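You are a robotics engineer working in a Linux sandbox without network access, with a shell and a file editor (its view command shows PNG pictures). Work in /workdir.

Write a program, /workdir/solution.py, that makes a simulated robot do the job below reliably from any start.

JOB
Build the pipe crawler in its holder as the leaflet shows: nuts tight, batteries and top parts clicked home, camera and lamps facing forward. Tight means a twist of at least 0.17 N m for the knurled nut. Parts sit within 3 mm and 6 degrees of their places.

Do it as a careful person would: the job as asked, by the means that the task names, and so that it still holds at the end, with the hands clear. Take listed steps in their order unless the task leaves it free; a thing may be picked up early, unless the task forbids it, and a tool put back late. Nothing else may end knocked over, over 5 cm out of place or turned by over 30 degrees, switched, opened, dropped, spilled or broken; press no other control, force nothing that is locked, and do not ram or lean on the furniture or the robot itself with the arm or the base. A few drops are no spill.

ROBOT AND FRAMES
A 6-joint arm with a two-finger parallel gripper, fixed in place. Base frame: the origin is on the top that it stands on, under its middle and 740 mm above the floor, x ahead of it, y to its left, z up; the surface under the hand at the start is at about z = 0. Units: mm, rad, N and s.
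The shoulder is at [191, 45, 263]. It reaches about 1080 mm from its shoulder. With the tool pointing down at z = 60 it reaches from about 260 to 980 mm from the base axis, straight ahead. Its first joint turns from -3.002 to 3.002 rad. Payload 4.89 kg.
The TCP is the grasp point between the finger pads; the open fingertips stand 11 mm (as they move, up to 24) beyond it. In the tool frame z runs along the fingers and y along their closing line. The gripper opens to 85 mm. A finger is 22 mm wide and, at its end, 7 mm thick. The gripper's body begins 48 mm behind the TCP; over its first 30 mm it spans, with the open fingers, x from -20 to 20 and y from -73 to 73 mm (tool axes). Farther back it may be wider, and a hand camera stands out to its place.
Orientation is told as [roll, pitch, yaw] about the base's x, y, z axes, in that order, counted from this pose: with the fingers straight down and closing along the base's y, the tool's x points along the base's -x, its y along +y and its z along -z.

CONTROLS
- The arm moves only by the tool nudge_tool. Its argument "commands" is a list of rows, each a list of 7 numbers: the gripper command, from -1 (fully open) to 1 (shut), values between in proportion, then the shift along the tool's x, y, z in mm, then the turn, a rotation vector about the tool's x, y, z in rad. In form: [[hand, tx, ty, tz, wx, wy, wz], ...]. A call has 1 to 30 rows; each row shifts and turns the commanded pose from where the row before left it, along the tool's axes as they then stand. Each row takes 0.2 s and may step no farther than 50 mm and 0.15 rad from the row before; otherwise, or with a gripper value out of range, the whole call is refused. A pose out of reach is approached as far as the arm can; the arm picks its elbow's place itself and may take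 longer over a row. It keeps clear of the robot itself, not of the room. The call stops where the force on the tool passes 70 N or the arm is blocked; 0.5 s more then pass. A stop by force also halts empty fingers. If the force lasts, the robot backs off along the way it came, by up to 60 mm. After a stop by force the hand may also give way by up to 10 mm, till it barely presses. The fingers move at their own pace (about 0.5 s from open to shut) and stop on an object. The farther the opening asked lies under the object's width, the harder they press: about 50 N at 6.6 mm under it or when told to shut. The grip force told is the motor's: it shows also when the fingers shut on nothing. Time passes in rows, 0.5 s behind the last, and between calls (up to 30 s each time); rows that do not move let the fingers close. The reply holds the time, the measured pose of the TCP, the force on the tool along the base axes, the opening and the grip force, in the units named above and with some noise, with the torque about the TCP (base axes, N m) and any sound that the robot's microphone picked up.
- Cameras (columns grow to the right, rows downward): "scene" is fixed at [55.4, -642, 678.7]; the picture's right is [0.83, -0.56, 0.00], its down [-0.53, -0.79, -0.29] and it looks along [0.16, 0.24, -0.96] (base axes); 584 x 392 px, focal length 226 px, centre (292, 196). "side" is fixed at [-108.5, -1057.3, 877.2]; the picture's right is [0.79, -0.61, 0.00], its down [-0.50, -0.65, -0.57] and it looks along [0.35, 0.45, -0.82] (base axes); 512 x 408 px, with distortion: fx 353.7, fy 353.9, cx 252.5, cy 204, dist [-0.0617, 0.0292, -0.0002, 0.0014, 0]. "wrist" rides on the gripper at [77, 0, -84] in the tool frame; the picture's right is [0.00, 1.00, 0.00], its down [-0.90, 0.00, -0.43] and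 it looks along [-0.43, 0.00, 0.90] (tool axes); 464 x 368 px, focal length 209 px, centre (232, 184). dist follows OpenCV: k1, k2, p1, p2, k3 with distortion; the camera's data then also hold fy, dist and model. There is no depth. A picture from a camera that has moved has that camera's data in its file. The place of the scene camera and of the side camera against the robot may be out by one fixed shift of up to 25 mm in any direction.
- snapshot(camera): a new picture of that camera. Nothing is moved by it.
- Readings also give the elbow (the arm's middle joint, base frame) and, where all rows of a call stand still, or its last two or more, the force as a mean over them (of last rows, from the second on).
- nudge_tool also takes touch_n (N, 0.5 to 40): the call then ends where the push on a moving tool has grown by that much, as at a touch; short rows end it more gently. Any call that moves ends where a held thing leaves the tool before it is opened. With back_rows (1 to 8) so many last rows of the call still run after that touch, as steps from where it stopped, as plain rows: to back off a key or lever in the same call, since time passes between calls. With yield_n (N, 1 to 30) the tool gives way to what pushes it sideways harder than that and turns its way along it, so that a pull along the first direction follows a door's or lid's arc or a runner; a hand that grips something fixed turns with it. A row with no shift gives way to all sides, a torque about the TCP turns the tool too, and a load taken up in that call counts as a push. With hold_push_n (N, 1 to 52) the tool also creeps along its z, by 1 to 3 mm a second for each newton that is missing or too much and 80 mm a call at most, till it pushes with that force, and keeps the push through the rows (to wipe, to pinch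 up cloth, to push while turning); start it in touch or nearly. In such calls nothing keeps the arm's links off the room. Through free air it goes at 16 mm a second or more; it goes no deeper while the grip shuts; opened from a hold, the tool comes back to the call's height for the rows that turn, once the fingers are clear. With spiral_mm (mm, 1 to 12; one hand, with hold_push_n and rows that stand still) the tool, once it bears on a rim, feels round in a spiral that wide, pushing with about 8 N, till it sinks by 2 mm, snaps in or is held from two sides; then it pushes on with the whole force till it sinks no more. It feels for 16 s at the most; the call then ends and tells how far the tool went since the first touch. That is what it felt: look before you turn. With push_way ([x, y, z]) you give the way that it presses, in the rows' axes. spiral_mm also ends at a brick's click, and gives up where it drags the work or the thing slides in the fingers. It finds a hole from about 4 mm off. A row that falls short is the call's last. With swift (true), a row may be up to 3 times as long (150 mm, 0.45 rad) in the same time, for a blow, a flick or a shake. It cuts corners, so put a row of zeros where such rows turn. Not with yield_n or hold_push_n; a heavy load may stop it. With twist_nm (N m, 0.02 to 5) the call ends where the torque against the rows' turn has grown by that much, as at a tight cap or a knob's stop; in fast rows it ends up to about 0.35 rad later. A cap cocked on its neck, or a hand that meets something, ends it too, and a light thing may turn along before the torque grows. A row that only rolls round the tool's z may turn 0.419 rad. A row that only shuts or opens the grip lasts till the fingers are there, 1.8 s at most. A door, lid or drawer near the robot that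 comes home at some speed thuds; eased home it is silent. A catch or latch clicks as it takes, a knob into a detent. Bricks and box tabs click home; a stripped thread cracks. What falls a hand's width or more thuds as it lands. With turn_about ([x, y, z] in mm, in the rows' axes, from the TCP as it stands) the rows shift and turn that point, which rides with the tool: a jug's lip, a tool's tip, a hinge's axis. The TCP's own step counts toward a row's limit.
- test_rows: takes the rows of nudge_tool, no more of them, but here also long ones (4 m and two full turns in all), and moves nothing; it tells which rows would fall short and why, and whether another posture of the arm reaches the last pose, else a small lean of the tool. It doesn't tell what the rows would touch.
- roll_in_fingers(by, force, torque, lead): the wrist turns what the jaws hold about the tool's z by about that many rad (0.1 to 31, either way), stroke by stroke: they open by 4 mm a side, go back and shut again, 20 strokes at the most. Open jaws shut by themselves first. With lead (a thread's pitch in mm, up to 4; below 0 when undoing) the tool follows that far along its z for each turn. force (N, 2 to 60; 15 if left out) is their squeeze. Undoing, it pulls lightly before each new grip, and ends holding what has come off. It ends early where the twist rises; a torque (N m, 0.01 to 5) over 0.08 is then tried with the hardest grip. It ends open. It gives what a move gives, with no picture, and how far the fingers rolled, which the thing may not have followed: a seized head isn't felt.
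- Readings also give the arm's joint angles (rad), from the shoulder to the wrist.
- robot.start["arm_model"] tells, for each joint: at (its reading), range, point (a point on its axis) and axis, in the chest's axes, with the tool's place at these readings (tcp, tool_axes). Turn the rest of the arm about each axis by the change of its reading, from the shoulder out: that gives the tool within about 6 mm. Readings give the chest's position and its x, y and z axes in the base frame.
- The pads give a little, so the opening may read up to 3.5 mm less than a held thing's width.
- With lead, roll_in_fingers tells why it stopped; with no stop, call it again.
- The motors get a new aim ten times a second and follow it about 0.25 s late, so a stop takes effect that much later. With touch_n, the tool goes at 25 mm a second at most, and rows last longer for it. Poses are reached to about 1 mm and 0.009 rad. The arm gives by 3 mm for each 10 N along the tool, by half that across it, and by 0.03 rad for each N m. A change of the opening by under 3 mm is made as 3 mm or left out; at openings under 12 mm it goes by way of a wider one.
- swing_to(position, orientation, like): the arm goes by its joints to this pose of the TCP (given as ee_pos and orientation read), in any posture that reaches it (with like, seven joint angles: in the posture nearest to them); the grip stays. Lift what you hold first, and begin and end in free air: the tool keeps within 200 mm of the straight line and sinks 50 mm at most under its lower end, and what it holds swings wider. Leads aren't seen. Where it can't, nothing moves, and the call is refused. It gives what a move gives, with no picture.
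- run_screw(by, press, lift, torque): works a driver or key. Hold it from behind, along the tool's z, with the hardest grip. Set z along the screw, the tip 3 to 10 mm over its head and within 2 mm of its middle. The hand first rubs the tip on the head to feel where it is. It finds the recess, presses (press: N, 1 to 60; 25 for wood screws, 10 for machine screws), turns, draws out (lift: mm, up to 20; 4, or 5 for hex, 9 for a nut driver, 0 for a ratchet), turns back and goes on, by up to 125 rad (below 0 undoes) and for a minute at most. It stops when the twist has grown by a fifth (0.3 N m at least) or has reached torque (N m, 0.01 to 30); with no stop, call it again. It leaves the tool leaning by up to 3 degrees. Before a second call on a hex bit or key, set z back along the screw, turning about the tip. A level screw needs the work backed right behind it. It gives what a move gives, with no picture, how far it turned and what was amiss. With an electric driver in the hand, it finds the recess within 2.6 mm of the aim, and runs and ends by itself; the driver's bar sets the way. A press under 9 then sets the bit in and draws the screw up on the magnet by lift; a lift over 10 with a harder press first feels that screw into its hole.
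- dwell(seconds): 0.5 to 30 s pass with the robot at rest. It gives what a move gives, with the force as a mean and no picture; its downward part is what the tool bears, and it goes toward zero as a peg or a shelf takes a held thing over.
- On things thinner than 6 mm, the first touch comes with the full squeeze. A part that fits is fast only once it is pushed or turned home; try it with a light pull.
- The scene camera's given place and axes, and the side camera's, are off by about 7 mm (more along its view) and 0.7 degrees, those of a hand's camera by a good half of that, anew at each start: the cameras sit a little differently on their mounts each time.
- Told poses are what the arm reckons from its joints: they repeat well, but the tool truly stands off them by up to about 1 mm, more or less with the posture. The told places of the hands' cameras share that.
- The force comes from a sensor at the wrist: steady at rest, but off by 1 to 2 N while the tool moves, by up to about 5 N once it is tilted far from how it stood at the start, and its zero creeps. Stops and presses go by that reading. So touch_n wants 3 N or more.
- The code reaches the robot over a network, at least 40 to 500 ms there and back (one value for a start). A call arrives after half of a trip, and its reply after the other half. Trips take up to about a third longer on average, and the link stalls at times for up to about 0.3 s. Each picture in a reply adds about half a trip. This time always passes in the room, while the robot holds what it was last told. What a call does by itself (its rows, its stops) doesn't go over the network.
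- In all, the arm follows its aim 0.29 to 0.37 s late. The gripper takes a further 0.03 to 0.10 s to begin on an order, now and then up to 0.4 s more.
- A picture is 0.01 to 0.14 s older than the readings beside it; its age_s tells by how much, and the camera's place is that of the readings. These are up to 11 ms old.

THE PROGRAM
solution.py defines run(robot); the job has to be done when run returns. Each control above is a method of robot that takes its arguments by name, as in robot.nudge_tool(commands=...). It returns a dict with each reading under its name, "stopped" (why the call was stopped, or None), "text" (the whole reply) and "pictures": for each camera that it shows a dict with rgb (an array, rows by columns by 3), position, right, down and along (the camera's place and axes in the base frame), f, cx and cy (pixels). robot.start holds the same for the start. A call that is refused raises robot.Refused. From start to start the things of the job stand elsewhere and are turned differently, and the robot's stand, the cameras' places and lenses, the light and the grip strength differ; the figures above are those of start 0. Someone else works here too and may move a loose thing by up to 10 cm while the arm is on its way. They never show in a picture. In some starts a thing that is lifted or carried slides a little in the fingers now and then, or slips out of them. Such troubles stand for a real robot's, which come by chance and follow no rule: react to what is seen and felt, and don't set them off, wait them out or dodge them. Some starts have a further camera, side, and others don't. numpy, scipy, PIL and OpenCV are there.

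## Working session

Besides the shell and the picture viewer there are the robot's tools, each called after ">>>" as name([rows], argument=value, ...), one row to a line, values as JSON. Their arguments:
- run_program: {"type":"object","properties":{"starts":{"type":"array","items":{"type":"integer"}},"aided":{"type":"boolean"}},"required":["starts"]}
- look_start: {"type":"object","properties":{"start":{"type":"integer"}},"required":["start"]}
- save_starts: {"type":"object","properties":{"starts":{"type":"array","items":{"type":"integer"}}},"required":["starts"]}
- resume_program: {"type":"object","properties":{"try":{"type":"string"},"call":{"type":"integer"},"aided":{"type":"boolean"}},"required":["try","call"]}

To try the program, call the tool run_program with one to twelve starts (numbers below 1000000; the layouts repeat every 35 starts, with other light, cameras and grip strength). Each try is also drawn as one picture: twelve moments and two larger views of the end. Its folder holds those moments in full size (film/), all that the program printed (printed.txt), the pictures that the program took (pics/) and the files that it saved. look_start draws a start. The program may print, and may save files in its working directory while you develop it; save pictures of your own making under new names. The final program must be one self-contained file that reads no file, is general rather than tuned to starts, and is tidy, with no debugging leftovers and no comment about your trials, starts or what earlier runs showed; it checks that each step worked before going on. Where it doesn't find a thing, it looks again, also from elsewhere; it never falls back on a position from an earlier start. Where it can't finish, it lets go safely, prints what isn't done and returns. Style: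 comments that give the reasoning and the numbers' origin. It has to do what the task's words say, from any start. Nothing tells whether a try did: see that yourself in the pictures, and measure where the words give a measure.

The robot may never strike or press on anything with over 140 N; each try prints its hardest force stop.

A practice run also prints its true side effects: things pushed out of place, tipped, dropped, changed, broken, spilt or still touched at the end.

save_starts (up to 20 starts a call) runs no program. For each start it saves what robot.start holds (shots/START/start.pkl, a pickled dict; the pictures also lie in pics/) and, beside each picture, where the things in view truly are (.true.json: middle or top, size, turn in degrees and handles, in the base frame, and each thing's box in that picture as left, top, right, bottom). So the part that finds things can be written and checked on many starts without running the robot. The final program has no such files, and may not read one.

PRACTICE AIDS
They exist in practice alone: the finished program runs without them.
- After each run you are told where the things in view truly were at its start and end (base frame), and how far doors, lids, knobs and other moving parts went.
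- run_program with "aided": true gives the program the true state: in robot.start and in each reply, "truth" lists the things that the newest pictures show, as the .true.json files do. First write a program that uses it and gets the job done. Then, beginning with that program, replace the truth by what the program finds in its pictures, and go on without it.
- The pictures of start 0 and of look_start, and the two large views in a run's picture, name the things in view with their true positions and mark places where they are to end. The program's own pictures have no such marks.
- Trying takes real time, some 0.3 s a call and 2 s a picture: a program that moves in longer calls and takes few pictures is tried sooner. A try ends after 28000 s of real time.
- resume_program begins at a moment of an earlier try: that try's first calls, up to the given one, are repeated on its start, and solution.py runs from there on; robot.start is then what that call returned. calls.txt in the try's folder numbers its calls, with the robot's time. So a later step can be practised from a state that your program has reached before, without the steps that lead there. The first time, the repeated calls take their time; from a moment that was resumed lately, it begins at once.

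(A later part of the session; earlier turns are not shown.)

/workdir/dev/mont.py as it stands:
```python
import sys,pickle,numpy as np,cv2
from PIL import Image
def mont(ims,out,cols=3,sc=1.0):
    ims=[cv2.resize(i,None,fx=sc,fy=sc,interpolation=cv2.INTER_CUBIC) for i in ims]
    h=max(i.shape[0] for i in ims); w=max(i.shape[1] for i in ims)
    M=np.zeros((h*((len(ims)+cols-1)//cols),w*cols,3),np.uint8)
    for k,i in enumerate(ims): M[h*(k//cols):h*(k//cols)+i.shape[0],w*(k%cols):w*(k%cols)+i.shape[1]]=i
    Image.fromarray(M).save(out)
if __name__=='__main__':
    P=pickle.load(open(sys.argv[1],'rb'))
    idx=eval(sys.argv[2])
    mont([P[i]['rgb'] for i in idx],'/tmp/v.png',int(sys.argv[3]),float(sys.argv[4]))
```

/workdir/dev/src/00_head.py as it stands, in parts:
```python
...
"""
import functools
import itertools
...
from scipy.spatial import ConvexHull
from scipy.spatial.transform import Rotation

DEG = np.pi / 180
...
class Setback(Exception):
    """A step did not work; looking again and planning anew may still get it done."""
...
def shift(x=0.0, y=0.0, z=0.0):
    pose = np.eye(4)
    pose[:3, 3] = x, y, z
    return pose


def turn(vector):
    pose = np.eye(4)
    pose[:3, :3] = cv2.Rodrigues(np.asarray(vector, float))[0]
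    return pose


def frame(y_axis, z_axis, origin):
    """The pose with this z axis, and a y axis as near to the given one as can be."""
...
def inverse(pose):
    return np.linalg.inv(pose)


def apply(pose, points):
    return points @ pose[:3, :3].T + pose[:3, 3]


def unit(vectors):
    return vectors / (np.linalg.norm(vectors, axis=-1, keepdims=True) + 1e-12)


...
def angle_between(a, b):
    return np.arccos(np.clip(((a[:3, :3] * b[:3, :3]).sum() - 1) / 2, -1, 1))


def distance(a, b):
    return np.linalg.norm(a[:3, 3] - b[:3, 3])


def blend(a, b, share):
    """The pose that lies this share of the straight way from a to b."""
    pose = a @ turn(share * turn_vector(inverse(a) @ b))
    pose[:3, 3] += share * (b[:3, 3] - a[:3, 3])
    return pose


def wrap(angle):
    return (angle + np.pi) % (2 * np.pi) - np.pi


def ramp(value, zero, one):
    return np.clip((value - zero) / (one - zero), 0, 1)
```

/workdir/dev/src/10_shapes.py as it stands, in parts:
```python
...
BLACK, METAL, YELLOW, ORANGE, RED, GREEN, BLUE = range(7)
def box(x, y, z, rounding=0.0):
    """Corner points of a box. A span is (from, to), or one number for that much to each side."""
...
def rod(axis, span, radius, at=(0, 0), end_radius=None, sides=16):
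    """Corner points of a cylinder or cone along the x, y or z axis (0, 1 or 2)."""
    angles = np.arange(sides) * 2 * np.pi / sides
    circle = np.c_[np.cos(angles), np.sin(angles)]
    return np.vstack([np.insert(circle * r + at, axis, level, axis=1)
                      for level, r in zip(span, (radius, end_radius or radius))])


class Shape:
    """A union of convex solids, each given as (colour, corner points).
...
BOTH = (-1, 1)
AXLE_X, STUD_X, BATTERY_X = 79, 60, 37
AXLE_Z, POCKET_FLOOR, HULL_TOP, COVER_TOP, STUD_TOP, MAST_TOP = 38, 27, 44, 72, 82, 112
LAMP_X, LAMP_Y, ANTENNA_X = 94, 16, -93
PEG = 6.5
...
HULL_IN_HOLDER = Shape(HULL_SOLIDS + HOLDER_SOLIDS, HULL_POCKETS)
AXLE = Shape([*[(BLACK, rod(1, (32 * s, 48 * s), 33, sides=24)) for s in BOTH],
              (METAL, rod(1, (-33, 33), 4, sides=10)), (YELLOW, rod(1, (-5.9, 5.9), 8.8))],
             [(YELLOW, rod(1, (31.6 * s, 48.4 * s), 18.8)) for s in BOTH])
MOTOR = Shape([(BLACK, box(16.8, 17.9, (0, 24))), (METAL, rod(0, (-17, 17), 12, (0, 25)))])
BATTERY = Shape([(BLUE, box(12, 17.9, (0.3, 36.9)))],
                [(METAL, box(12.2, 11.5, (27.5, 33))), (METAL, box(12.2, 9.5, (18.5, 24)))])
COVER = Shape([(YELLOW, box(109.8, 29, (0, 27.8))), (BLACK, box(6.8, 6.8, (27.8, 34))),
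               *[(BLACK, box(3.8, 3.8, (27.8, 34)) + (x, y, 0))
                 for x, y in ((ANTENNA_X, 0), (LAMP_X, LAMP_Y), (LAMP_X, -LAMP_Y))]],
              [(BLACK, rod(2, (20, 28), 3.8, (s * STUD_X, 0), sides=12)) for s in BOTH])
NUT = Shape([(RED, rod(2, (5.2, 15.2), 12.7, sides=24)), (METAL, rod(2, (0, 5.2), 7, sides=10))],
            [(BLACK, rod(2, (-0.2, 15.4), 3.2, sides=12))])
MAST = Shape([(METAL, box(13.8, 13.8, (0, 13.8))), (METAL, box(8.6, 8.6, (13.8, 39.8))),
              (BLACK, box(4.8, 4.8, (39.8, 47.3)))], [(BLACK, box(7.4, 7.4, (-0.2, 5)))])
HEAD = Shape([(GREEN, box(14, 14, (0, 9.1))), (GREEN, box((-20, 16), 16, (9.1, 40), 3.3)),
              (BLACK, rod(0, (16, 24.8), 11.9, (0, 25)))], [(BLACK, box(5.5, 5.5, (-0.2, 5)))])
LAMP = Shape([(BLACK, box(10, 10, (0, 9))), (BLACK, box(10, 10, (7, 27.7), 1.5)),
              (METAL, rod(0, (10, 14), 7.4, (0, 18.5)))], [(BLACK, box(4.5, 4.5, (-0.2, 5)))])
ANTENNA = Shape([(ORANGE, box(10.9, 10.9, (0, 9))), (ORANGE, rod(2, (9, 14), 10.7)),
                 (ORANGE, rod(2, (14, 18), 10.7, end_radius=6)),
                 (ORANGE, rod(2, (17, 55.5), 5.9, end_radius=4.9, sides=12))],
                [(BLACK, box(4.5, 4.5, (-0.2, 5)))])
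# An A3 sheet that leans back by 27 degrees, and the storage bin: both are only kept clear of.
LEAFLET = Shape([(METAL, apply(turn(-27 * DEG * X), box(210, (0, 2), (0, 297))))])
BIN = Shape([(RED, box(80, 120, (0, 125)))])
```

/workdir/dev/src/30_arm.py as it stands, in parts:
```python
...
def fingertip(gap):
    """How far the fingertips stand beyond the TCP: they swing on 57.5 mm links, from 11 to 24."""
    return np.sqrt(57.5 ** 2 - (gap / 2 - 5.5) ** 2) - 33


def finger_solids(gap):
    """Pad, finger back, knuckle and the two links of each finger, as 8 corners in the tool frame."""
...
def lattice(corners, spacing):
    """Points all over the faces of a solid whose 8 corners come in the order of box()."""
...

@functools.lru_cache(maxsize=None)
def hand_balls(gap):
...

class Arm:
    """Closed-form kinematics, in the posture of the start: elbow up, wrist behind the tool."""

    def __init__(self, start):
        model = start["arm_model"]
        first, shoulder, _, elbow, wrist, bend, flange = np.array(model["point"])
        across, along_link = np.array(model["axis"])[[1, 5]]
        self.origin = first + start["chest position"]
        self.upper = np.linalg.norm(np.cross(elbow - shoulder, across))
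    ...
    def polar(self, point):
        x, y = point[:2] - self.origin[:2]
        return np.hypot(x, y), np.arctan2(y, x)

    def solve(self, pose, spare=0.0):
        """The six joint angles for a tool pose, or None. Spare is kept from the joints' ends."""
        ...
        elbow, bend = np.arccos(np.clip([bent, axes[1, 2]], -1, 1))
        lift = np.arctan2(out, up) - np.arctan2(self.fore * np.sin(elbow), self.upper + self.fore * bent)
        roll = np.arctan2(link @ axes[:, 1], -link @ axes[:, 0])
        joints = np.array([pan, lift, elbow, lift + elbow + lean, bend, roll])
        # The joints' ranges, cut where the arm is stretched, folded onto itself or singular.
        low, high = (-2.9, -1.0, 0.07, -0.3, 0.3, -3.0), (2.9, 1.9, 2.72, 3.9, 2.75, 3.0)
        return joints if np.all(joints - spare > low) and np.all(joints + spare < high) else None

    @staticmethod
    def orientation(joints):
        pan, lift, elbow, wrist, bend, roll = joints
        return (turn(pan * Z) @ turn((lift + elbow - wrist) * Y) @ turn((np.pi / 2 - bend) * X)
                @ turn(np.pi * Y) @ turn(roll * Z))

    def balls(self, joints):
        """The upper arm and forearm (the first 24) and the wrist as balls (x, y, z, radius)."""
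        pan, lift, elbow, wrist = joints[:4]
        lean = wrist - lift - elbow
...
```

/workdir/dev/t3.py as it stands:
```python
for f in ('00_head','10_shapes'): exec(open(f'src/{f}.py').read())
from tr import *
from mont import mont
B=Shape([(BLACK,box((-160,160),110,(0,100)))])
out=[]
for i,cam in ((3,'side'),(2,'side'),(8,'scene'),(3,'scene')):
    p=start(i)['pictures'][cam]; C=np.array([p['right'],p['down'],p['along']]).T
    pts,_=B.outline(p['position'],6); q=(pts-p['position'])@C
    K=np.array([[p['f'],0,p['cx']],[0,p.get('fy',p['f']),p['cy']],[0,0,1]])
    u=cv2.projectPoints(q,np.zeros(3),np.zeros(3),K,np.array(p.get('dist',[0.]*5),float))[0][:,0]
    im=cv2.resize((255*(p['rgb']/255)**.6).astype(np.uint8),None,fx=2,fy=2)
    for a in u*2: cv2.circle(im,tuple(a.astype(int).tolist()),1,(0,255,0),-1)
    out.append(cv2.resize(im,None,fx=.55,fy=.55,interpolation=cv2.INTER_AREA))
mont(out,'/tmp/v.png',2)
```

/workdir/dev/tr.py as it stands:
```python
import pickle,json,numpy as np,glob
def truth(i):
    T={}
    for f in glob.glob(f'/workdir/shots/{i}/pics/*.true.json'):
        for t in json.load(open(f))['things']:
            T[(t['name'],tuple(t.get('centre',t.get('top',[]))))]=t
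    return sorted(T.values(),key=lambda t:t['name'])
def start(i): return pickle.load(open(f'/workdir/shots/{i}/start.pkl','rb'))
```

View /tmp/v.png

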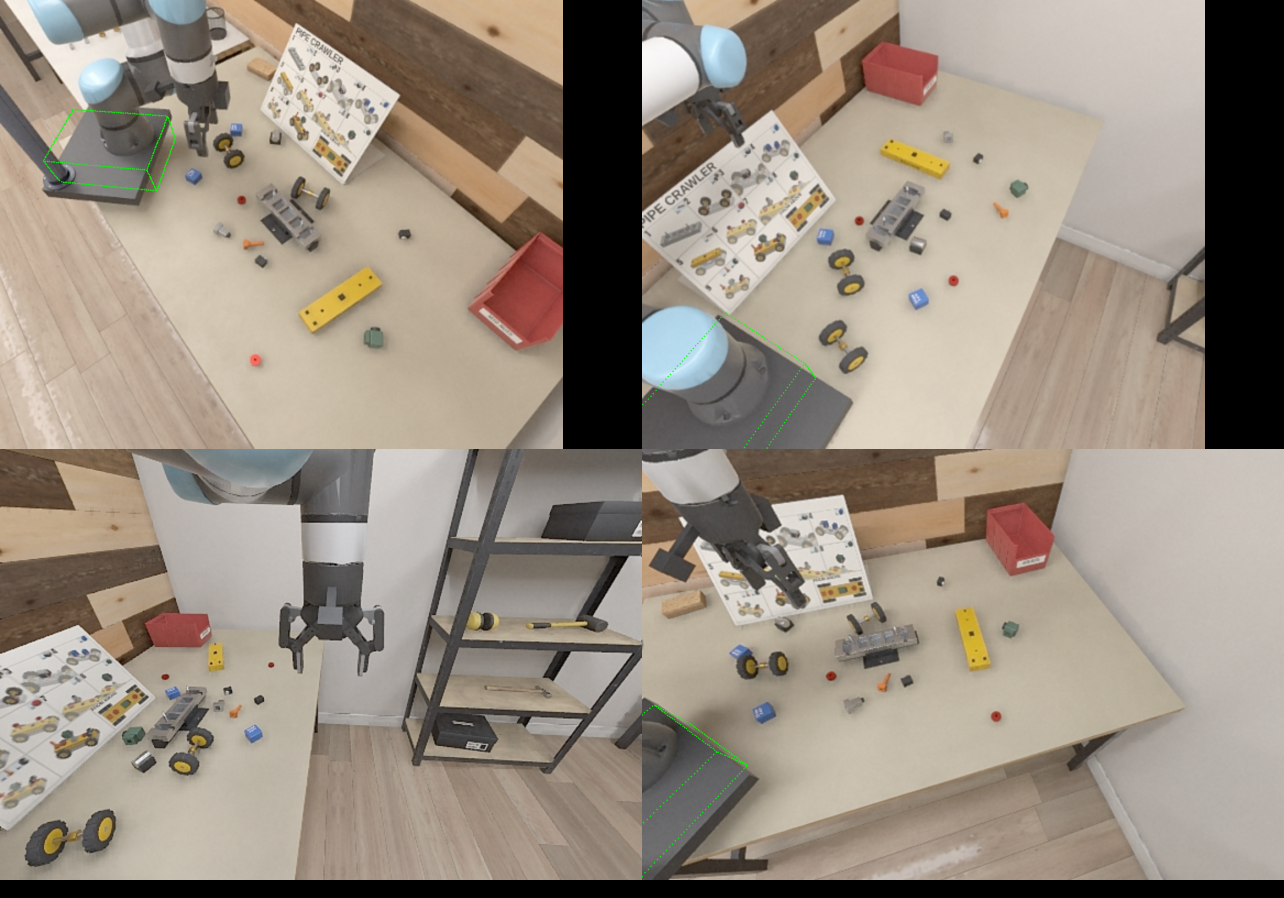

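```bash
cd /workdir/dev; rm -f /tmp/v.png; sed -i 's/box((-160,160),110,(0,100))/box(160,160,(70,100))/' t3.py; sed -i "s/((3,'side').*(3,'scene'))/((3,'side'),(2,'side'),(0,'side'),(3,'scene'))/" t3.py; python3 t3.py && python3 -c "
from tr import *
for i in range(35):
    for t in truth(i):
        x,y,_=t['centre']; d=np.hypot(max(abs(x)-160,0),max(abs(y)-160,0))
        if d<115: print(i,t['name'],x,y,t['yaw'],round(d))
"
```

```text
0 battery pack 162.0 -249.0 12.0 89
2 wheel axle 241.0 -120.0 -20.0 81
3 battery pack 257.0 -57.0 -25.0 97
6 wheel axle 74.0 -272.0 -58.0 112
14 gear motor 272.0 -104.0 -161.0 112
23 camera mast 207.0 -202.0 168.0 63
34 wheel axle 248.0 -159.0 57.0 88
```

View /tmp/v.png

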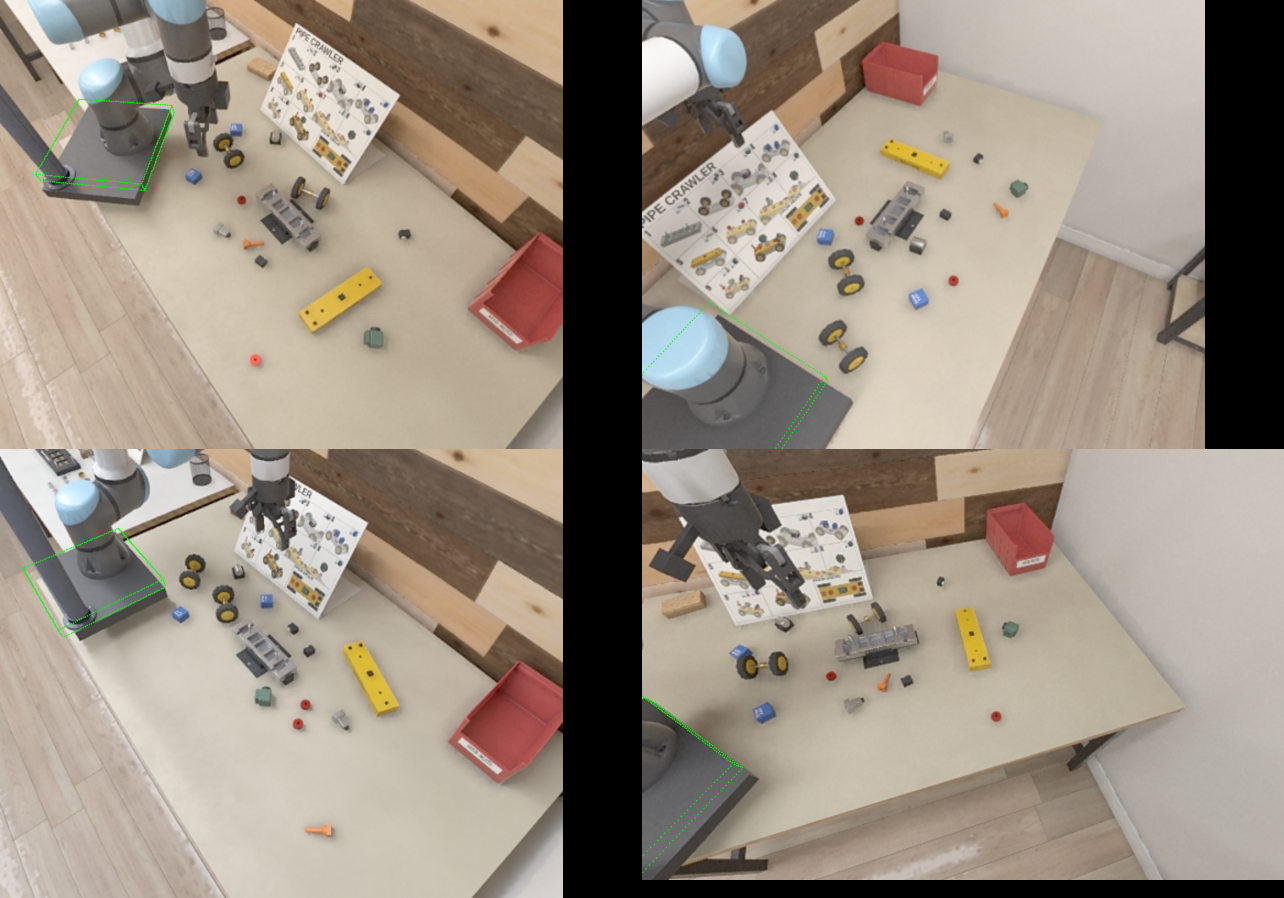

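```bash
cd /workdir/dev; cat > t4.py <<'EOF'
import cv2
from tr import *
def ray(i,cam,u):
    p=start(i)['pictures'][cam]; C=np.array([p['right'],p['down'],p['along']]).T
    K=np.array([[p['f'],0,p['cx']],[0,p.get('fy',p['f']),p['cy']],[0,0,1]])
    n=cv2.undistortPoints(np.array([[u]],float)/1.1,K,np.array(p.get('dist',[0.]*5),float))[0,0]
    d=C@[*n,1]; return p['position'],d/np.linalg.norm(d)
def tri(rs):
    A=sum(np.eye(3)-np.outer(d,d) for o,d in rs); b=sum((np.eye(3)-np.outer(d,d))@o for o,d in rs); x=np.linalg.solve(A,b)
    return x.round(),[round(np.linalg.norm(np.cross(x-o,d))) for o,d in rs]
print(tri([ray(3,'scene',(112,325)),ray(3,'side',(140,196)),ray(2,'side',(210,398)),ray(0,'side',(165,141))]))
for u,i in (((49,186),3),((76,183),0)):
    o,d=ray(i,'side',u); print([(o+d*(z-o[2])/d[2]).round() for z in (30,40)])
print('bin',tri([ray(3,'scene',(372,101)),ray(3,'side',(470,306))]),tri([ray(3,'scene',(412,95)),ray(3,'side',(521,338))]),tri([ray(3,'scene',(383,54)),ray(3,'side',(541,233))]))
print([t for t in truth(3) if 'hull' in t['name'] or 'leaf' in t['name']])
EOF
python3 t4.py
```

```text
(array([ 157., -208.,   94.]), [8, 14, 19, 16])
[array([-164., -149.,   30.]), array([-155., -156.,   40.])]
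[array([-124., -119.,   30.]), array([-124., -130.,   40.])]
bin (array([ 981., -423.,  172.]), [16, 16]) (array([1072., -499.,  174.]), [1, 1]) (array([1067., -361.,  291.]), [35, 35])
[{'name': 'crawler hull', 'centre': [559.0, -177.0, 52.0], 'size': [220.0, 58.0, 60.0], 'yaw': -45.0, 'tilt': 0, 'foot_top_z': [22.0, 82.0], 'box': [176, 159, 250, 193]}]
```

```bash
cd /workdir/dev; rm -f /tmp/v.png; sed -i 's/box(160,160,(70,100))/box(160,170,(0,35))/' t3.py; sed -i "s/((3,'side').*(3,'scene'))/((3,'side'),(2,'side'),(0,'side'),(3,'scene'),(23,'side'),(6,'side'))/; s/png',2)/png',3)/; s/fx=.55,fy=.55/fx=.45,fy=.45/" t3.py; python3 t3.py
```

```text
(no output)
```

View /tmp/v.png

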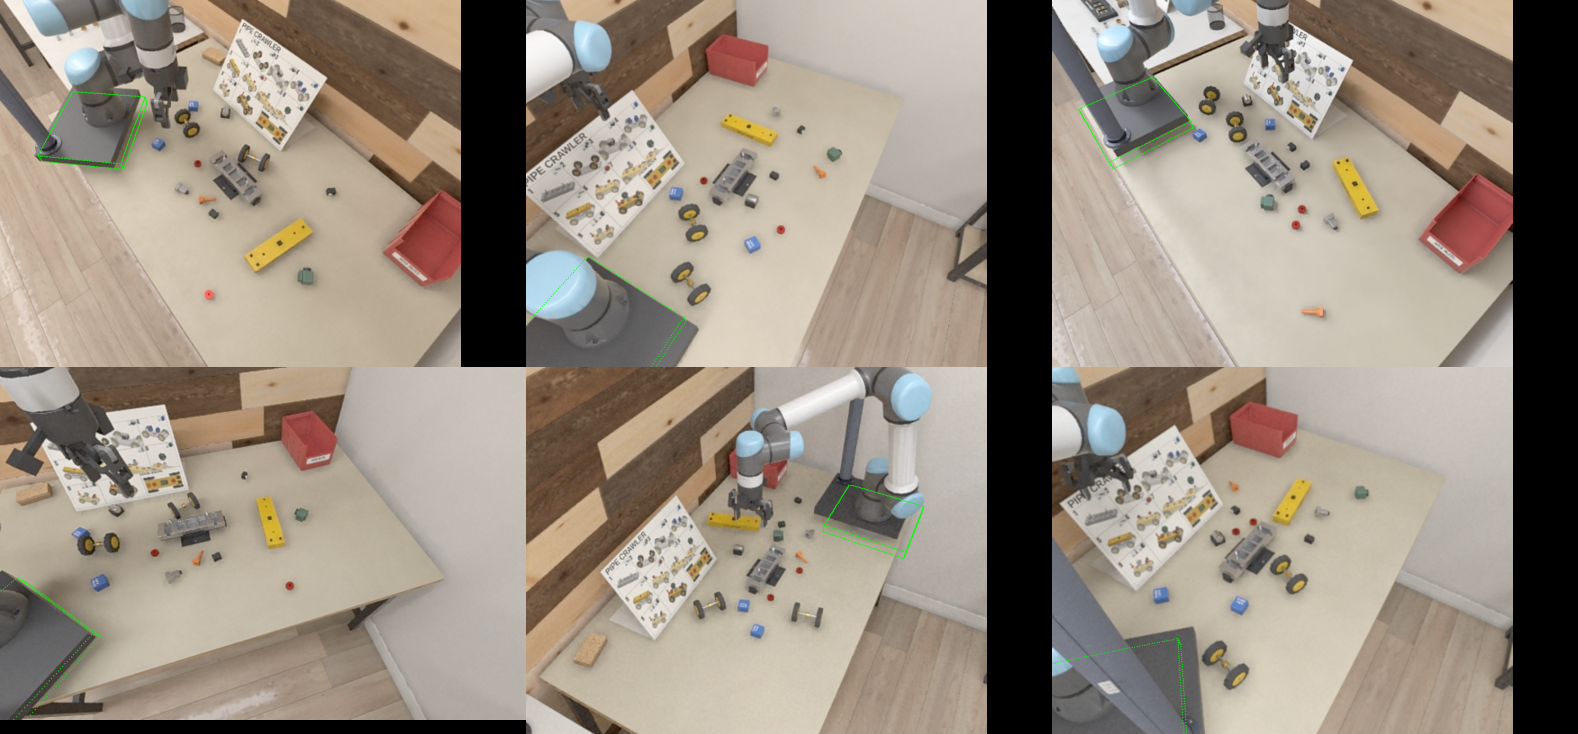

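```bash
cd /workdir/dev; rm -f /tmp/v.png; cat > t4.py <<'EOF'
import cv2
from tr import *
from mont import mont
out=[]
for i,cam in ((3,'side'),(2,'side'),(0,'side'),(3,'scene'),(23,'side'),(6,'side'),(0,'scene'),(23,'scene')):
    p=start(i)['pictures'][cam]; C=np.array([p['right'],p['down'],p['along']]).T
    K=np.array([[p['f'],0,p['cx']],[0,p.get('fy',p['f']),p['cy']],[0,0,1]])
    y,x=np.mgrid[300:-300:-2,-300:300:2]; q=(np.c_[x.ravel(),y.ravel(),np.full(x.size,100.)]-p['position'])@C
    u=cv2.projectPoints(q,np.zeros(3),np.zeros(3),K,np.array(p.get('dist',[0.]*5),float))[0].reshape(300,300,2).astype(np.float32)
    im=cv2.remap((255*(p['rgb']/255)**.6).astype(np.uint8),u,None,1)
    for k in range(0,300,50): im[k,::3]=(0,255,0); im[::3,k]=(0,255,0)
    out.append(im)
mont(out,'/tmp/v.png',4)
EOF
python3 t4.py
```

```text
(no output)
```

View /tmp/v.png

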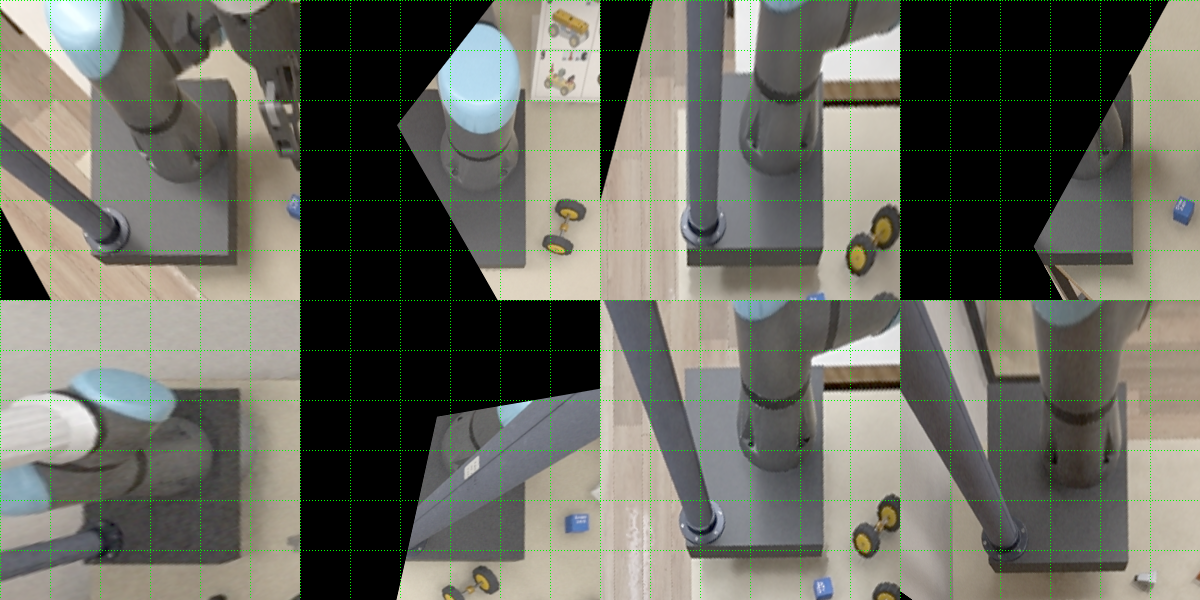

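```bash
cd /workdir/dev; python3 - <<'EOF'
s=open('src/10_shapes.py').read()
s=s.replace('''# An A3 sheet that leans back by 27 degrees, and the storage bin: both are only kept clear of.
LEAFLET = Shape([(METAL, apply(turn(-27 * DEG * X), box(210, (0, 2), (0, 297))))])
BIN = Shape([(RED, box(80, 120, (0, 125)))])
''','''# What is only kept clear of. The leaflet leans back by 27 degrees; its origin is on its lower edge.
LEAFLET = Shape([(METAL, apply(turn(-27 * DEG * X), box(203, (0, 2), (0, 297))))])
WALL = Shape([(METAL, box(2000, (190, 900), (0, 2000)))])
BIN = Shape([(RED, box(80, 120, (0, 125)))])
STAND = Shape([(BLACK, box((-130, 152), (-212, 145), (0, 100))),
               (BLACK, rod(2, (100, 330), 78, (60, 0))), (BLACK, rod(2, (100, 1200), 50, (-90, -160)))])
''')
open('src/10_shapes.py','w').write(s)
s=open('src/30_arm.py').read()
a=s.index('    @staticmethod\n    def orientation'); 
s=s[:a]+'''    def links(self, joints):
        """The elbow, the forearm's end, and the two wrist joints, turned back to the first joint's zero."""
        _, lift, elbow, wrist = joints[:4]
        lean = wrist - lift - elbow
        knee = self.upper * np.array([np.sin(lift), 0, np.cos(lift)])
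        end = knee + self.fore * np.array([np.sin(lift + elbow), 0, np.cos(lift + elbow)])
        beside = end + self.offset * Y
        return knee, end, beside, beside + self.link * np.array([np.cos(lean), 0, np.sin(lean)])

    def pose(self, joints):
        pan, lift, elbow, wrist, bend, roll = joints
        return (shift(*self.origin) @ turn(pan * Z) @ shift(*self.links(joints)[3])
                @ turn((lift + elbow - wrist) * Y) @ turn((np.pi / 2 - bend) * X)
                @ turn(np.pi * Y) @ turn(roll * Z) @ shift(z=self.tool))

    def balls(self, joints):
        """The upper arm and the forearm, and the wrist, as two sets of balls (x, y, z, radius)."""
        knee, end, beside, crossing = self.links(joints)
        side, turned = self.offset * Y, shift(*self.origin) @ turn(joints[0] * Z)
        shares = np.linspace(0, 1, 10)[:, None]
        rods = [move_balls(turned, as_balls(a + shares * (b - a), radius)) for a, b, radius in (
            (side, knee + side, 62), (knee, end, 48), (end - 20 * Y, beside, 48),
            (1.2 * beside - 0.2 * crossing, crossing, 48))]
        return np.vstack(rods[:2]), np.vstack(rods[2:])


'''
a=s.index('@functools.lru_cache'); b=s.index('class Arm')
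s=s[:a]+'''def as_balls(points, radius=0.0):
    return np.c_[points, np.full(len(points), radius)]


def move_balls(pose, balls):
    return np.c_[apply(pose, balls[:, :3]), balls[:, 3]]


@functools.lru_cache(maxsize=None)
def finger_balls(gap):
    return as_balls(np.vstack([lattice(solid, 9) for solid in finger_solids(gap)]))


# The gripper's body and the camera on its arm, in the tool frame, with some 5 mm to spare.
BODY_BALLS = np.vstack([as_balls(lattice(box(16, 30, (-75, -52)), 12), 4),
                        as_balls(lattice(box(8, 60, (-88, -78)), 12), 12),
                        as_balls(np.linspace((0, 0, -100), (0, 0, -260), 9), 46),
                        as_balls(lattice(box((66, 98), 14, (-112, -84)), 12), 12),
                        as_balls(np.linspace((80, 0, -115), (40, 0, -145), 4), 20)])


'''+s[b:]
open('src/30_arm.py','w').write(s)
EOF
cat > src/15_parts.py <<'EOF'
# ---------------------------------------------------------------------------------------- parts

class Thing:
    def __init__(self, shape, pose=None):
        self.shape, self.pose = shape, pose

    @property
    def middle(self):
        return apply(self.pose, self.shape.middle)


class Kind:
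    """A kind of part.

    folds: in how many turns about its z axis it looks and works the same.
    ups:   its directions that can point up when it rests on the table, the usual one first.
    grips: (closing line, middle, width) for each pair of faces by which it can be moved about.
    hold:  (closing line, fingertips' place, width) for fitting it from above.
    entry: how far above its seat it starts to engage.
    joint: what keeps it there: "weight", "click" or "thread".
    """

    def __init__(self, name, shape, folds, ups, grips, hold, entry, joint):
        self.name, self.shape, self.entry, self.joint = name, shape, entry, joint
        self.twins = [turn(2 * np.pi * k / folds * Z) for k in range(folds)]
        self.ups = [unit(np.array(up, float)) for up in ups]
        self.grips, self.hold = grips, hold

    def resting(self, up):
        """Its pose on the table with this direction up and its middle over the origin."""
        pose = inverse(frame(X if abs(up[1]) > 0.7 else Y, up, np.zeros(3)))
        x, y, _ = apply(pose, self.shape.middle)
        return shift(-x, -y, -(self.shape.points @ up).min()) @ pose


class Part(Thing):
    """A loose part; its pose is None while its whereabouts are unknown."""

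    def __init__(self, kind, pose=None):
        super().__init__(kind.shape, pose)
        self.kind = kind


AXLES = Kind("wheel axle", AXLE, 2, [Z, Y],
             [(Y, (0, 40, 19), 16), (Y, (0, -40, 19), 16), (X, (0, 0, 0), 17.6), (Z, (0, 40, 0), 66)],
             (Y, (0, 40, 9), 16), 16, "weight")
MOTORS = Kind("gear motor", MOTOR, 2, [Z, X, Y],
              [(X, (0, 0, 22), 34), (Y, (0, 0, 15), 35.8)], (X, (0, 0, 19), 34), 17, "weight")
BATTERIES = Kind("battery pack", BATTERY, 2, [X, Z, Y, -Z],
                 [(Y, (0, 0, 22), 35.8), (X, (0, 0, 22), 24), (Z, (0, 0, 18.6), 36.6)],
                 (Y, (0, 0, 20), 35.8), 17, "click")
COVERS = Kind("cover", COVER, 1, [Z, -Z, Y, -Y],
              [*[(Y, (x, 0, 17), 58) for x in (0, -40, 40, -75, 75)], (X, (0, 0, 31), 13.6)],
              (Y, (0, 0, 8), 58), 38, "weight")
NUTS = Kind("knurled nut", NUT, 12, [Z, -Z, X],
            [(turn(k * 30 * DEG * Z)[:3, 1], (0, 0, 10), 25.4) for k in range(6)],
            (Y, (0, 0, 4), 25.4), STUD_TOP - COVER_TOP, "thread")
MASTS = Kind("camera mast", MAST, 4, [(-1, 0, -0.197), Z],
             [(Y, (0, 0, 27), 17.2), (X, (0, 0, 27), 17.2), (Z, (0, 0, 23.6), 47.3)],
             (Y, (0, 0, 15), 17.2), PEG, "click")
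HEADS = Kind("camera head", HEAD, 1, [Y, -Y, Z, -Z, X],
             [(X, (2.4, 0, 25), 44.8), (Y, (-2, 0, 25), 32), (Z, (0, 0, 20), 40)],
             (Y, (0, 0, 13), 32), 7.5, "click")
LAMPS = Kind("head lamp", LAMP, 1, [Y, -Y, Z, -Z, X, -X],
             [(X, (2, 0, 18.5), 24), (Y, (0, 0, 16), 20), (Z, (0, 0, 13.8), 27.7)],
             (X, (2, 0, 13), 24), PEG, "click")
ANTENNAS = Kind("antenna", ANTENNA, 4, [(-1, 0, -0.135), Z],
                [(Y, (0, 0, 30), 11.2), (X, (0, 0, 30), 11.2), (Y, (0, 0, 7), 21.8), (Z, (0, 0, 27.7), 55.5)],
                (Y, (0, 0, 3), 21.8), PEG, "click")

# The leaflet's steps, each with the part's seat in the hull's frame.
STEPS = [*[(AXLES, shift(s * AXLE_X, 0, AXLE_Z)) for s in BOTH],
         (MOTORS, shift(0, 0, POCKET_FLOOR)),
         *[(BATTERIES, shift(s * BATTERY_X, 0, POCKET_FLOOR)) for s in BOTH],
         (COVERS, shift(0, 0, HULL_TOP)),
         *[(NUTS, shift(s * STUD_X, 0, COVER_TOP)) for s in BOTH],
         (MASTS, shift(0, 0, COVER_TOP)),
         (HEADS, shift(0, 0, MAST_TOP)),
         (ANTENNAS, shift(ANTENNA_X, 0, COVER_TOP)),
         *[(LAMPS, shift(LAMP_X, s * LAMP_Y, COVER_TOP)) for s in BOTH]]


EOF
cat > src/50_plan.py <<'EOF'
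# ------------------------------------------------------------------------------------- planning

Grasp = collections.namedtuple("Grasp", "tool width opening")      # the tool in the part's frame
Move = collections.namedtuple("Move", "source grasp target seats")
NO_LOAD = np.zeros((0, 4))
STAND_OFF = 85      # from here the camera has the part in full view, and the hand is above all others
TIP_ROOM = 2.5      # between fingertip and table: twice what the arm's reckoning may be out


def corridor(pose):
    """The way in to a tool pose, from the stand-off; the last 15 mm go straight down."""
    return [shift(*STAND_OFF * unit(Z - pose[:3, 2])) @ pose, shift(z=15) @ pose, pose]


def load_balls(shape, grasp):
    return move_balls(inverse(grasp.tool), as_balls(lattice(box(*zip(shape.low, shape.high)), 14)))


def turns_needed(up):
    """How many quarter turns stand a part upright."""
    return int(round(1 - up[2]))


class Planner:
    """Finds grasps, free spots and routes among the things on the table."""

    def __init__(self, arm):
        self.arm = arm
        self.fixed = [Thing(STAND, np.eye(4))]
        self.crawler = Thing(HULL_IN_HOLDER)
        self.loose = []
        self.known_table = np.zeros((0, 2))
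        self.barred = []

    def things(self, without=None):
        return [thing for thing in [*self.fixed, self.crawler, *self.loose]
                if thing is not without and thing.pose is not None]

    @staticmethod
    def clearance(balls, things):
        """The least distance between the balls and the things, up to 40 mm."""
        least = 40.0
        for thing in things:
            away = np.linalg.norm(balls[:, :3] - thing.middle, axis=1) - balls[:, 3]
            near = move_balls(inverse(thing.pose), balls[away < thing.shape.radius + least])
            if len(near):
                least = min(least, (thing.shape.clearance(near[:, :3]) - near[:, 3]).min())
        return least

    def room(self, joints, gap, load=NO_LOAD, without=None):
        """How near the robot and its load come to a thing, its bulk to the table or to itself."""
        pose = self.arm.pose(joints)
        long_links, wrist = self.arm.balls(joints)
        body = move_balls(pose, BODY_BALLS)
        bulk = np.vstack([body, wrist, long_links[6:]])
        balls = np.vstack([bulk, move_balls(pose, np.vstack([finger_balls(round(gap)), load]))])
        apart = cdist(body[:, :3], long_links[:, :3]) - body[:, 3:] - long_links[:, 3]
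        return min(self.clearance(balls, self.things(without)), (bulk[:, 2] - bulk[:, 3]).min(), apart.min())

    def effort(self, pose):
        """0 for a comfortable tool pose, more near the joints' ends, infinite out of reach."""
        joints = [self.arm.solve(step) for step in corridor(pose)[::2]]
        if any(q is None for q in joints) or any(
                distance(pose, other) < 15 and angle_between(pose, other) < 0.2 for other in self.barred):
            return np.inf
        return max(2 * ramp(q[2], 0.5, 0) + 3 * ramp(q[2], 2.35, 2.75) + ramp(abs(q[5]), 1.5, 3) / 2
                   + ramp(abs(q[4] - np.pi / 2), 0.6, 1.3) for q in joints)

    def passable(self, part, pose, grasp, margin=6):
        """Whether the hand gets to the part in this pose, and away with it, with room to spare."""
        top, low, end = corridor(pose @ grasp.tool)
        load = load_balls(part.shape, grasp)
        for tool in (end, low, blend(low, top, 0.33), blend(low, top, 0.67), top):
            joints = self.arm.solve(tool)
            if joints is None or self.room(joints, 85 if tool is top else grasp.opening, without=part) < margin:
                return False
            hand = move_balls(tool, np.vstack([finger_balls(round(grasp.opening)), BODY_BALLS]))
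            if self.clearance(hand, [Thing(part.shape, pose)]) < 0.8:
                return False
            if tool is not end and self.clearance(move_balls(tool, load), self.things(part)) < 0:
                return False
        return True

    def opened(self, part, pose, grasp):
        """The grasp with the widest opening that gets through, or None."""
        for spare in (22, 12):
            wide = grasp._replace(opening=min(grasp.width + spare, 85))
            if self.passable(part, pose, wide):
                return wide
        return None

    def seating(self, part, pose, seat):
        """The move that takes an upright part from above and straight to its seat, or None."""
        if pose[2, 2] < 0.97:
            return None
        closing, tips, width = part.kind.hold
        options = []
        for side in BOTH:
            grasp = Grasp(frame(side * closing, -Z, tips + fingertip(width) * Z), width, width + 7)
            sources, targets = [sorted(((self.effort(at @ twin @ grasp.tool), k) for k, twin
                                        in enumerate(part.kind.twins))) for at in (pose, seat)]
            options += [(first + second, grasp, pose @ part.kind.twins[i], seat @ part.kind.twins[j])
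                        for first, i in sources for second, j in targets[:2] if first + second < np.inf]
        for _, grasp, source, target in sorted(options, key=lambda option: option[0]):
            if self.room(self.arm.solve(target @ grasp.tool), grasp.opening, without=part) > 0.5:
                wide = self.opened(part, source, grasp)
                if wide:
                    return Move(source, wide, target, True)
        return None

    def grasps(self, part, pose, new_up):
        """Grasps by which the part can be lifted and then set down with new_up on top, best first.

        The pads close along a level line and the tool leans about that line, so the part can be
        tipped by the difference between the lean at which it is taken and that at which it is left.
        """
        up, options = pose[2, :3], []
        for rank, (closing, middle, width) in enumerate(part.kind.grips):
            if max(abs(closing @ up), abs(closing @ new_up)) > 0.25:
                continue
            corners = np.vstack([*finger_solids(width), *finger_solids(min(width + 22, 85))])
            for side, lean in itertools.product(BOTH, np.arange(-70, 71, 7) * DEG):
                back = np.cos(lean) * up + np.sin(lean) * np.cross(closing, up)
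                if back @ new_up < np.cos(71 * DEG):
                    continue
                # The pads' corners reach 11 mm past the middle, unless the table is in the way.
                level = unit(closing - up * (closing @ up))
                tool = frame(side * level, -back, middle) @ shift(z=11 - fingertip(width))
                for way in (up, new_up):
                    lowest = (apply(tool, corners) @ way).min() - (part.shape.points @ way).min()
                    tool = shift(*way * max(0, TIP_ROOM - lowest)) @ tool
                x, _, z = apply(inverse(tool), np.array(middle, float))
                if abs(x) < 10.5 and z < fingertip(width) - 1:
                    cost = self.effort(pose @ tool) + 0.15 * rank + 2 - back @ up - back @ new_up
                    options.append((cost, Grasp(tool, width, width)))
        for cost, grasp in sorted(options, key=lambda option: option[0]):
            grasp = cost < np.inf and self.opened(part, pose, grasp)
            if grasp:
                yield grasp

    def spots(self, part, pose):
        """A few roomy places on the table, in easy reach and near the way to the crawler."""
        corners = self.known_table
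        grid = np.mgrid[tuple(slice(low, high, 25) for low, high in zip(corners.min(0), corners.max(0)))]
        points = np.c_[grid.reshape(2, -1).T, np.full(grid[0].size, 30.0)]
        sides = ConvexHull(corners).equations
        radius = np.linalg.norm(points[:, :2] - self.arm.origin[:2], axis=1)
        points = points[(np.max(points[:, :2] @ sides[:, :2].T + sides[:, 2], axis=1) < -15)
                        & (radius > 400) & (radius < 780)]
        free = np.min([thing.shape.clearance(apply(inverse(thing.pose), points))
                       for thing in self.things(part)], axis=0) - part.shape.radius
        cost = (np.linalg.norm(points - pose[:3, 3], axis=1) + np.linalg.norm(points - self.crawler.middle, axis=1)
                - 5 * np.minimum(free, 90))
        chosen = []
        for k in np.argsort(cost):
            if free[k] > 15 and all(np.linalg.norm(points[k] - other) > 90 for other in chosen):
                chosen.append(points[k])
        return [shift(x, y) for x, y, _ in chosen[:6]]

    def targets(self, part, pose, grasp, new_up, spots):
        """Poses on these spots in which the part can be left from this grasp, best first."""
        rest, options = part.kind.resting(new_up), []
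        for (rank, spot), yaw in itertools.product(enumerate(spots), np.arange(0, 360, 30) * DEG):
            target = spot @ turn(yaw * Z) @ rest
            tool = target @ grasp.tool
            options.append((self.effort(tool) + 0.3 * rank + 0.1 * angle_between(tool, pose @ grasp.tool), target))
        for cost, target in sorted(options, key=lambda option: option[0]):
            if cost < np.inf and self.passable(part, target, grasp, margin=10):
                yield target

    def first_move(self, part, pose, seat, moves):
        """The first of this many moves that bring the part from this pose to its seat, or None."""
        if moves == 1:
            return self.seating(part, pose, seat)
        up, spots = pose[2, :3], self.spots(part, pose)
        needed = turns_needed(up)
        ups = [new for new in part.kind.ups if turns_needed(new) == needed - 1] + [up]
        for new_up in (new for new in ups if turns_needed(new) <= moves - 2):
            for grasp in itertools.islice(self.grasps(part, pose, new_up), 6):
                for target in itertools.islice(self.targets(part, pose, grasp, new_up, spots), 6):
                    if self.first_move(part, target, seat, moves - 1):
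                        return Move(pose, grasp, target, False)
        return None

    def next_move(self, part, seat):
        least = turns_needed(part.pose[2, :3]) + 1
        return self.first_move(part, part.pose, seat, least) or self.first_move(part, part.pose, seat, least + 1)

    def route(self, start, goal, gap, load=NO_LOAD, without=None):
        """Tool poses from these joint angles to those: straight, else by way of a raised posture.

        Away from its ends a route keeps 25 mm from everything known and 80 mm above the table,
        which clears any loose part, also one that has been moved unseen.
        """
        def spare(joints):
            lowest = apply(self.arm.pose(joints), np.vstack([finger_balls(round(gap)), load])[:, :3])[:, 2].min()
            return min(self.room(joints, gap, load, without), lowest - 55)

        ends = [(self.arm.pose(joints), spare(joints)) for joints in (start, goal)]
        for share, radius in [(0, 600), *itertools.product((0.12, 0.25, 0.45, 0.7, 1), (600, 430, 780))]:
            raised = self.arm.solve(frame(Y, -Z, (self.arm.origin[0] + radius, 0, 400)))
            vias = [start, *[q + share * (raised - q) * (0, 1, 1, 1, 1, 0) for q in (start, goal)], goal]
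            path = np.vstack([np.linspace(a, b, int(np.abs((b - a) / (0.4, 0.5, 0.7, 1, 1, 2)).max() / 0.08) + 2)
                              for a, b in zip(vias, vias[1:])])
            poses = [self.arm.pose(joints) for joints in path]
            if all(spare(joints) >= min(25, *[least - 3 + 0.2 * distance(pose, end) for end, least in ends])
                   for joints, pose in zip(path, poses)):
                return poses
        raise Setback("no free route")


EOF
sed -i 's/^import functools/import collections\nimport functools/; s/^from scipy.spatial.transform/from scipy.spatial.distance import cdist\nfrom scipy.spatial.transform/' src/00_head.py
cat > load.py <<'EOF'
import glob,sys,time,pickle
for f in sorted(glob.glob('/workdir/dev/src/*.py')): exec(compile(open(f).read(),f,'exec'))
exec(open('/workdir/dev/truthpose.py').read())
from tr import *
np.set_printoptions(suppress=True,precision=2,linewidth=170)
EOF
cat > truthpose.py <<'EOF'
KINDS={'wheel axle':AXLES,'gear motor':MOTORS,'battery pack':BATTERIES,'crawler cover':COVERS,'knurled nut':NUTS,'camera mast':MASTS,'camera head':HEADS,'head lamp':LAMPS,'stub antenna':ANTENNAS}
def truth_pose(t):
    R=turn(t['yaw']*DEG*Z); c=np.array(t['centre'],float)
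    if t['name']=='crawler hull': return shift(c[0],c[1])@R
    if t['name']=='crawler leaflet': return shift(c[0],c[1])@R@shift(0,-96.5)
    k=KINDS[t['name']]; a=t.get('tilt',0)*DEG
    R=R@turn({BATTERIES:-Y,LAMPS:X,HEADS:X}.get(k,Y)*a)
    return shift(*(c-apply(R,k.shape.middle)))@R
def on_table(shape,P): return shift(z=-apply(P,shape.points)[:,2].min())@P
def fuse(shape,other,seat):
    return Shape(shape.solids+[(c,apply(seat,p)) for c,p in other.solids])
EOF
cat > tplan.py <<'EOF'
exec(open('load.py').read())
H={}
def scene(i,rng=None):
    s=start(i); P=Planner(Arm(s)); T=truth(i)
    for t in T:
        if t['name']=='crawler hull': P.crawler.pose=truth_pose(t)
        elif t['name']=='crawler leaflet': P.fixed+=[Thing(LEAFLET,truth_pose(t)),Thing(WALL,truth_pose(t))]
        elif t['name'] in KINDS:
            if rng is not None: t=dict(t,yaw=rng.uniform(-180,180))
            k=KINDS[t['name']]; P.loose.append(Part(k,on_table(k.shape,truth_pose(t))))
    if P.crawler.pose is None: return None,None
    P.known_table=np.array([t.middle[:2] for t in [*P.loose,P.crawler]])
    return P,s
if __name__=='__main__':
  rng=np.random.default_rng(int(sys.argv[2])) if len(sys.argv)>2 else None
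  for i in eval(sys.argv[1]):
    P,s=scene(i,rng)
    if P is None: print(i,'no hull'); continue
    t0=time.time(); q=np.delete(s['joint angles'],2); log=[]
    for kind,seat in STEPS:
        c=[p for p in P.loose if p.kind is kind]
        if not c: continue
        part=c[0]; n=0
        while True:
            m=P.next_move(part,P.crawler.pose@seat)
            r=P.arm.polar(part.middle)
            if m is None:
                log.append(f'FAIL {kind.name} r={r[0]:.0f} x-az={wrap(np.arctan2(part.pose[1,0],part.pose[0,0])-r[1])/DEG:.0f} n={n}'); break
            n+=1
            try:
                a=P.arm.solve(corridor(m.source@m.grasp.tool)[0]); b=P.arm.solve(corridor(m.target@m.grasp.tool)[0])
                P.route(q,a,85); P.route(a,b,m.grasp.width,load_balls(part.shape,m.grasp),part); q=b
            except Setback as e: log.append(f'ROUTE {kind.name}')
            e=P.effort(m.source@m.grasp.tool)
            if e>2: log.append(f'eff {kind.name} {e:.1f} r={r[0]:.0f}')
            part.pose=m.target
            if m.seats: break
        P.loose.remove(part); P.crawler.shape=fuse(P.crawler.shape,kind.shape,seat); log.append(n)
    print(i,f'{time.time()-t0:.1f}s',''.join(str(x) for x in log if isinstance(x,int)),[x for x in log if isinstance(x,str)],flush=True)
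EOF
timeout 550 python3 tplan.py "range(12)"
```

```text
0 4.1s 1013211133222 ['FAIL wheel axle r=255 x-az=-13 n=0']
1 3.4s 1112311132323 []
2 no hull
3 3.2s 1113311123322 ['eff wheel axle 2.5 r=293', 'eff battery pack 2.6 r=401']
4 6.1s 1113201133222 ['eff wheel axle 2.4 r=298', 'FAIL cover r=956 x-az=-58 n=0']
5 no hull
6 6.2s 1213311232323 ['eff battery pack 2.6 r=402']
7 no hull
8 no hull
9 no hull
10 4.6s 1113211223322 ['eff battery pack 2.5 r=369']
11 3.4s 1112211123322 []
```

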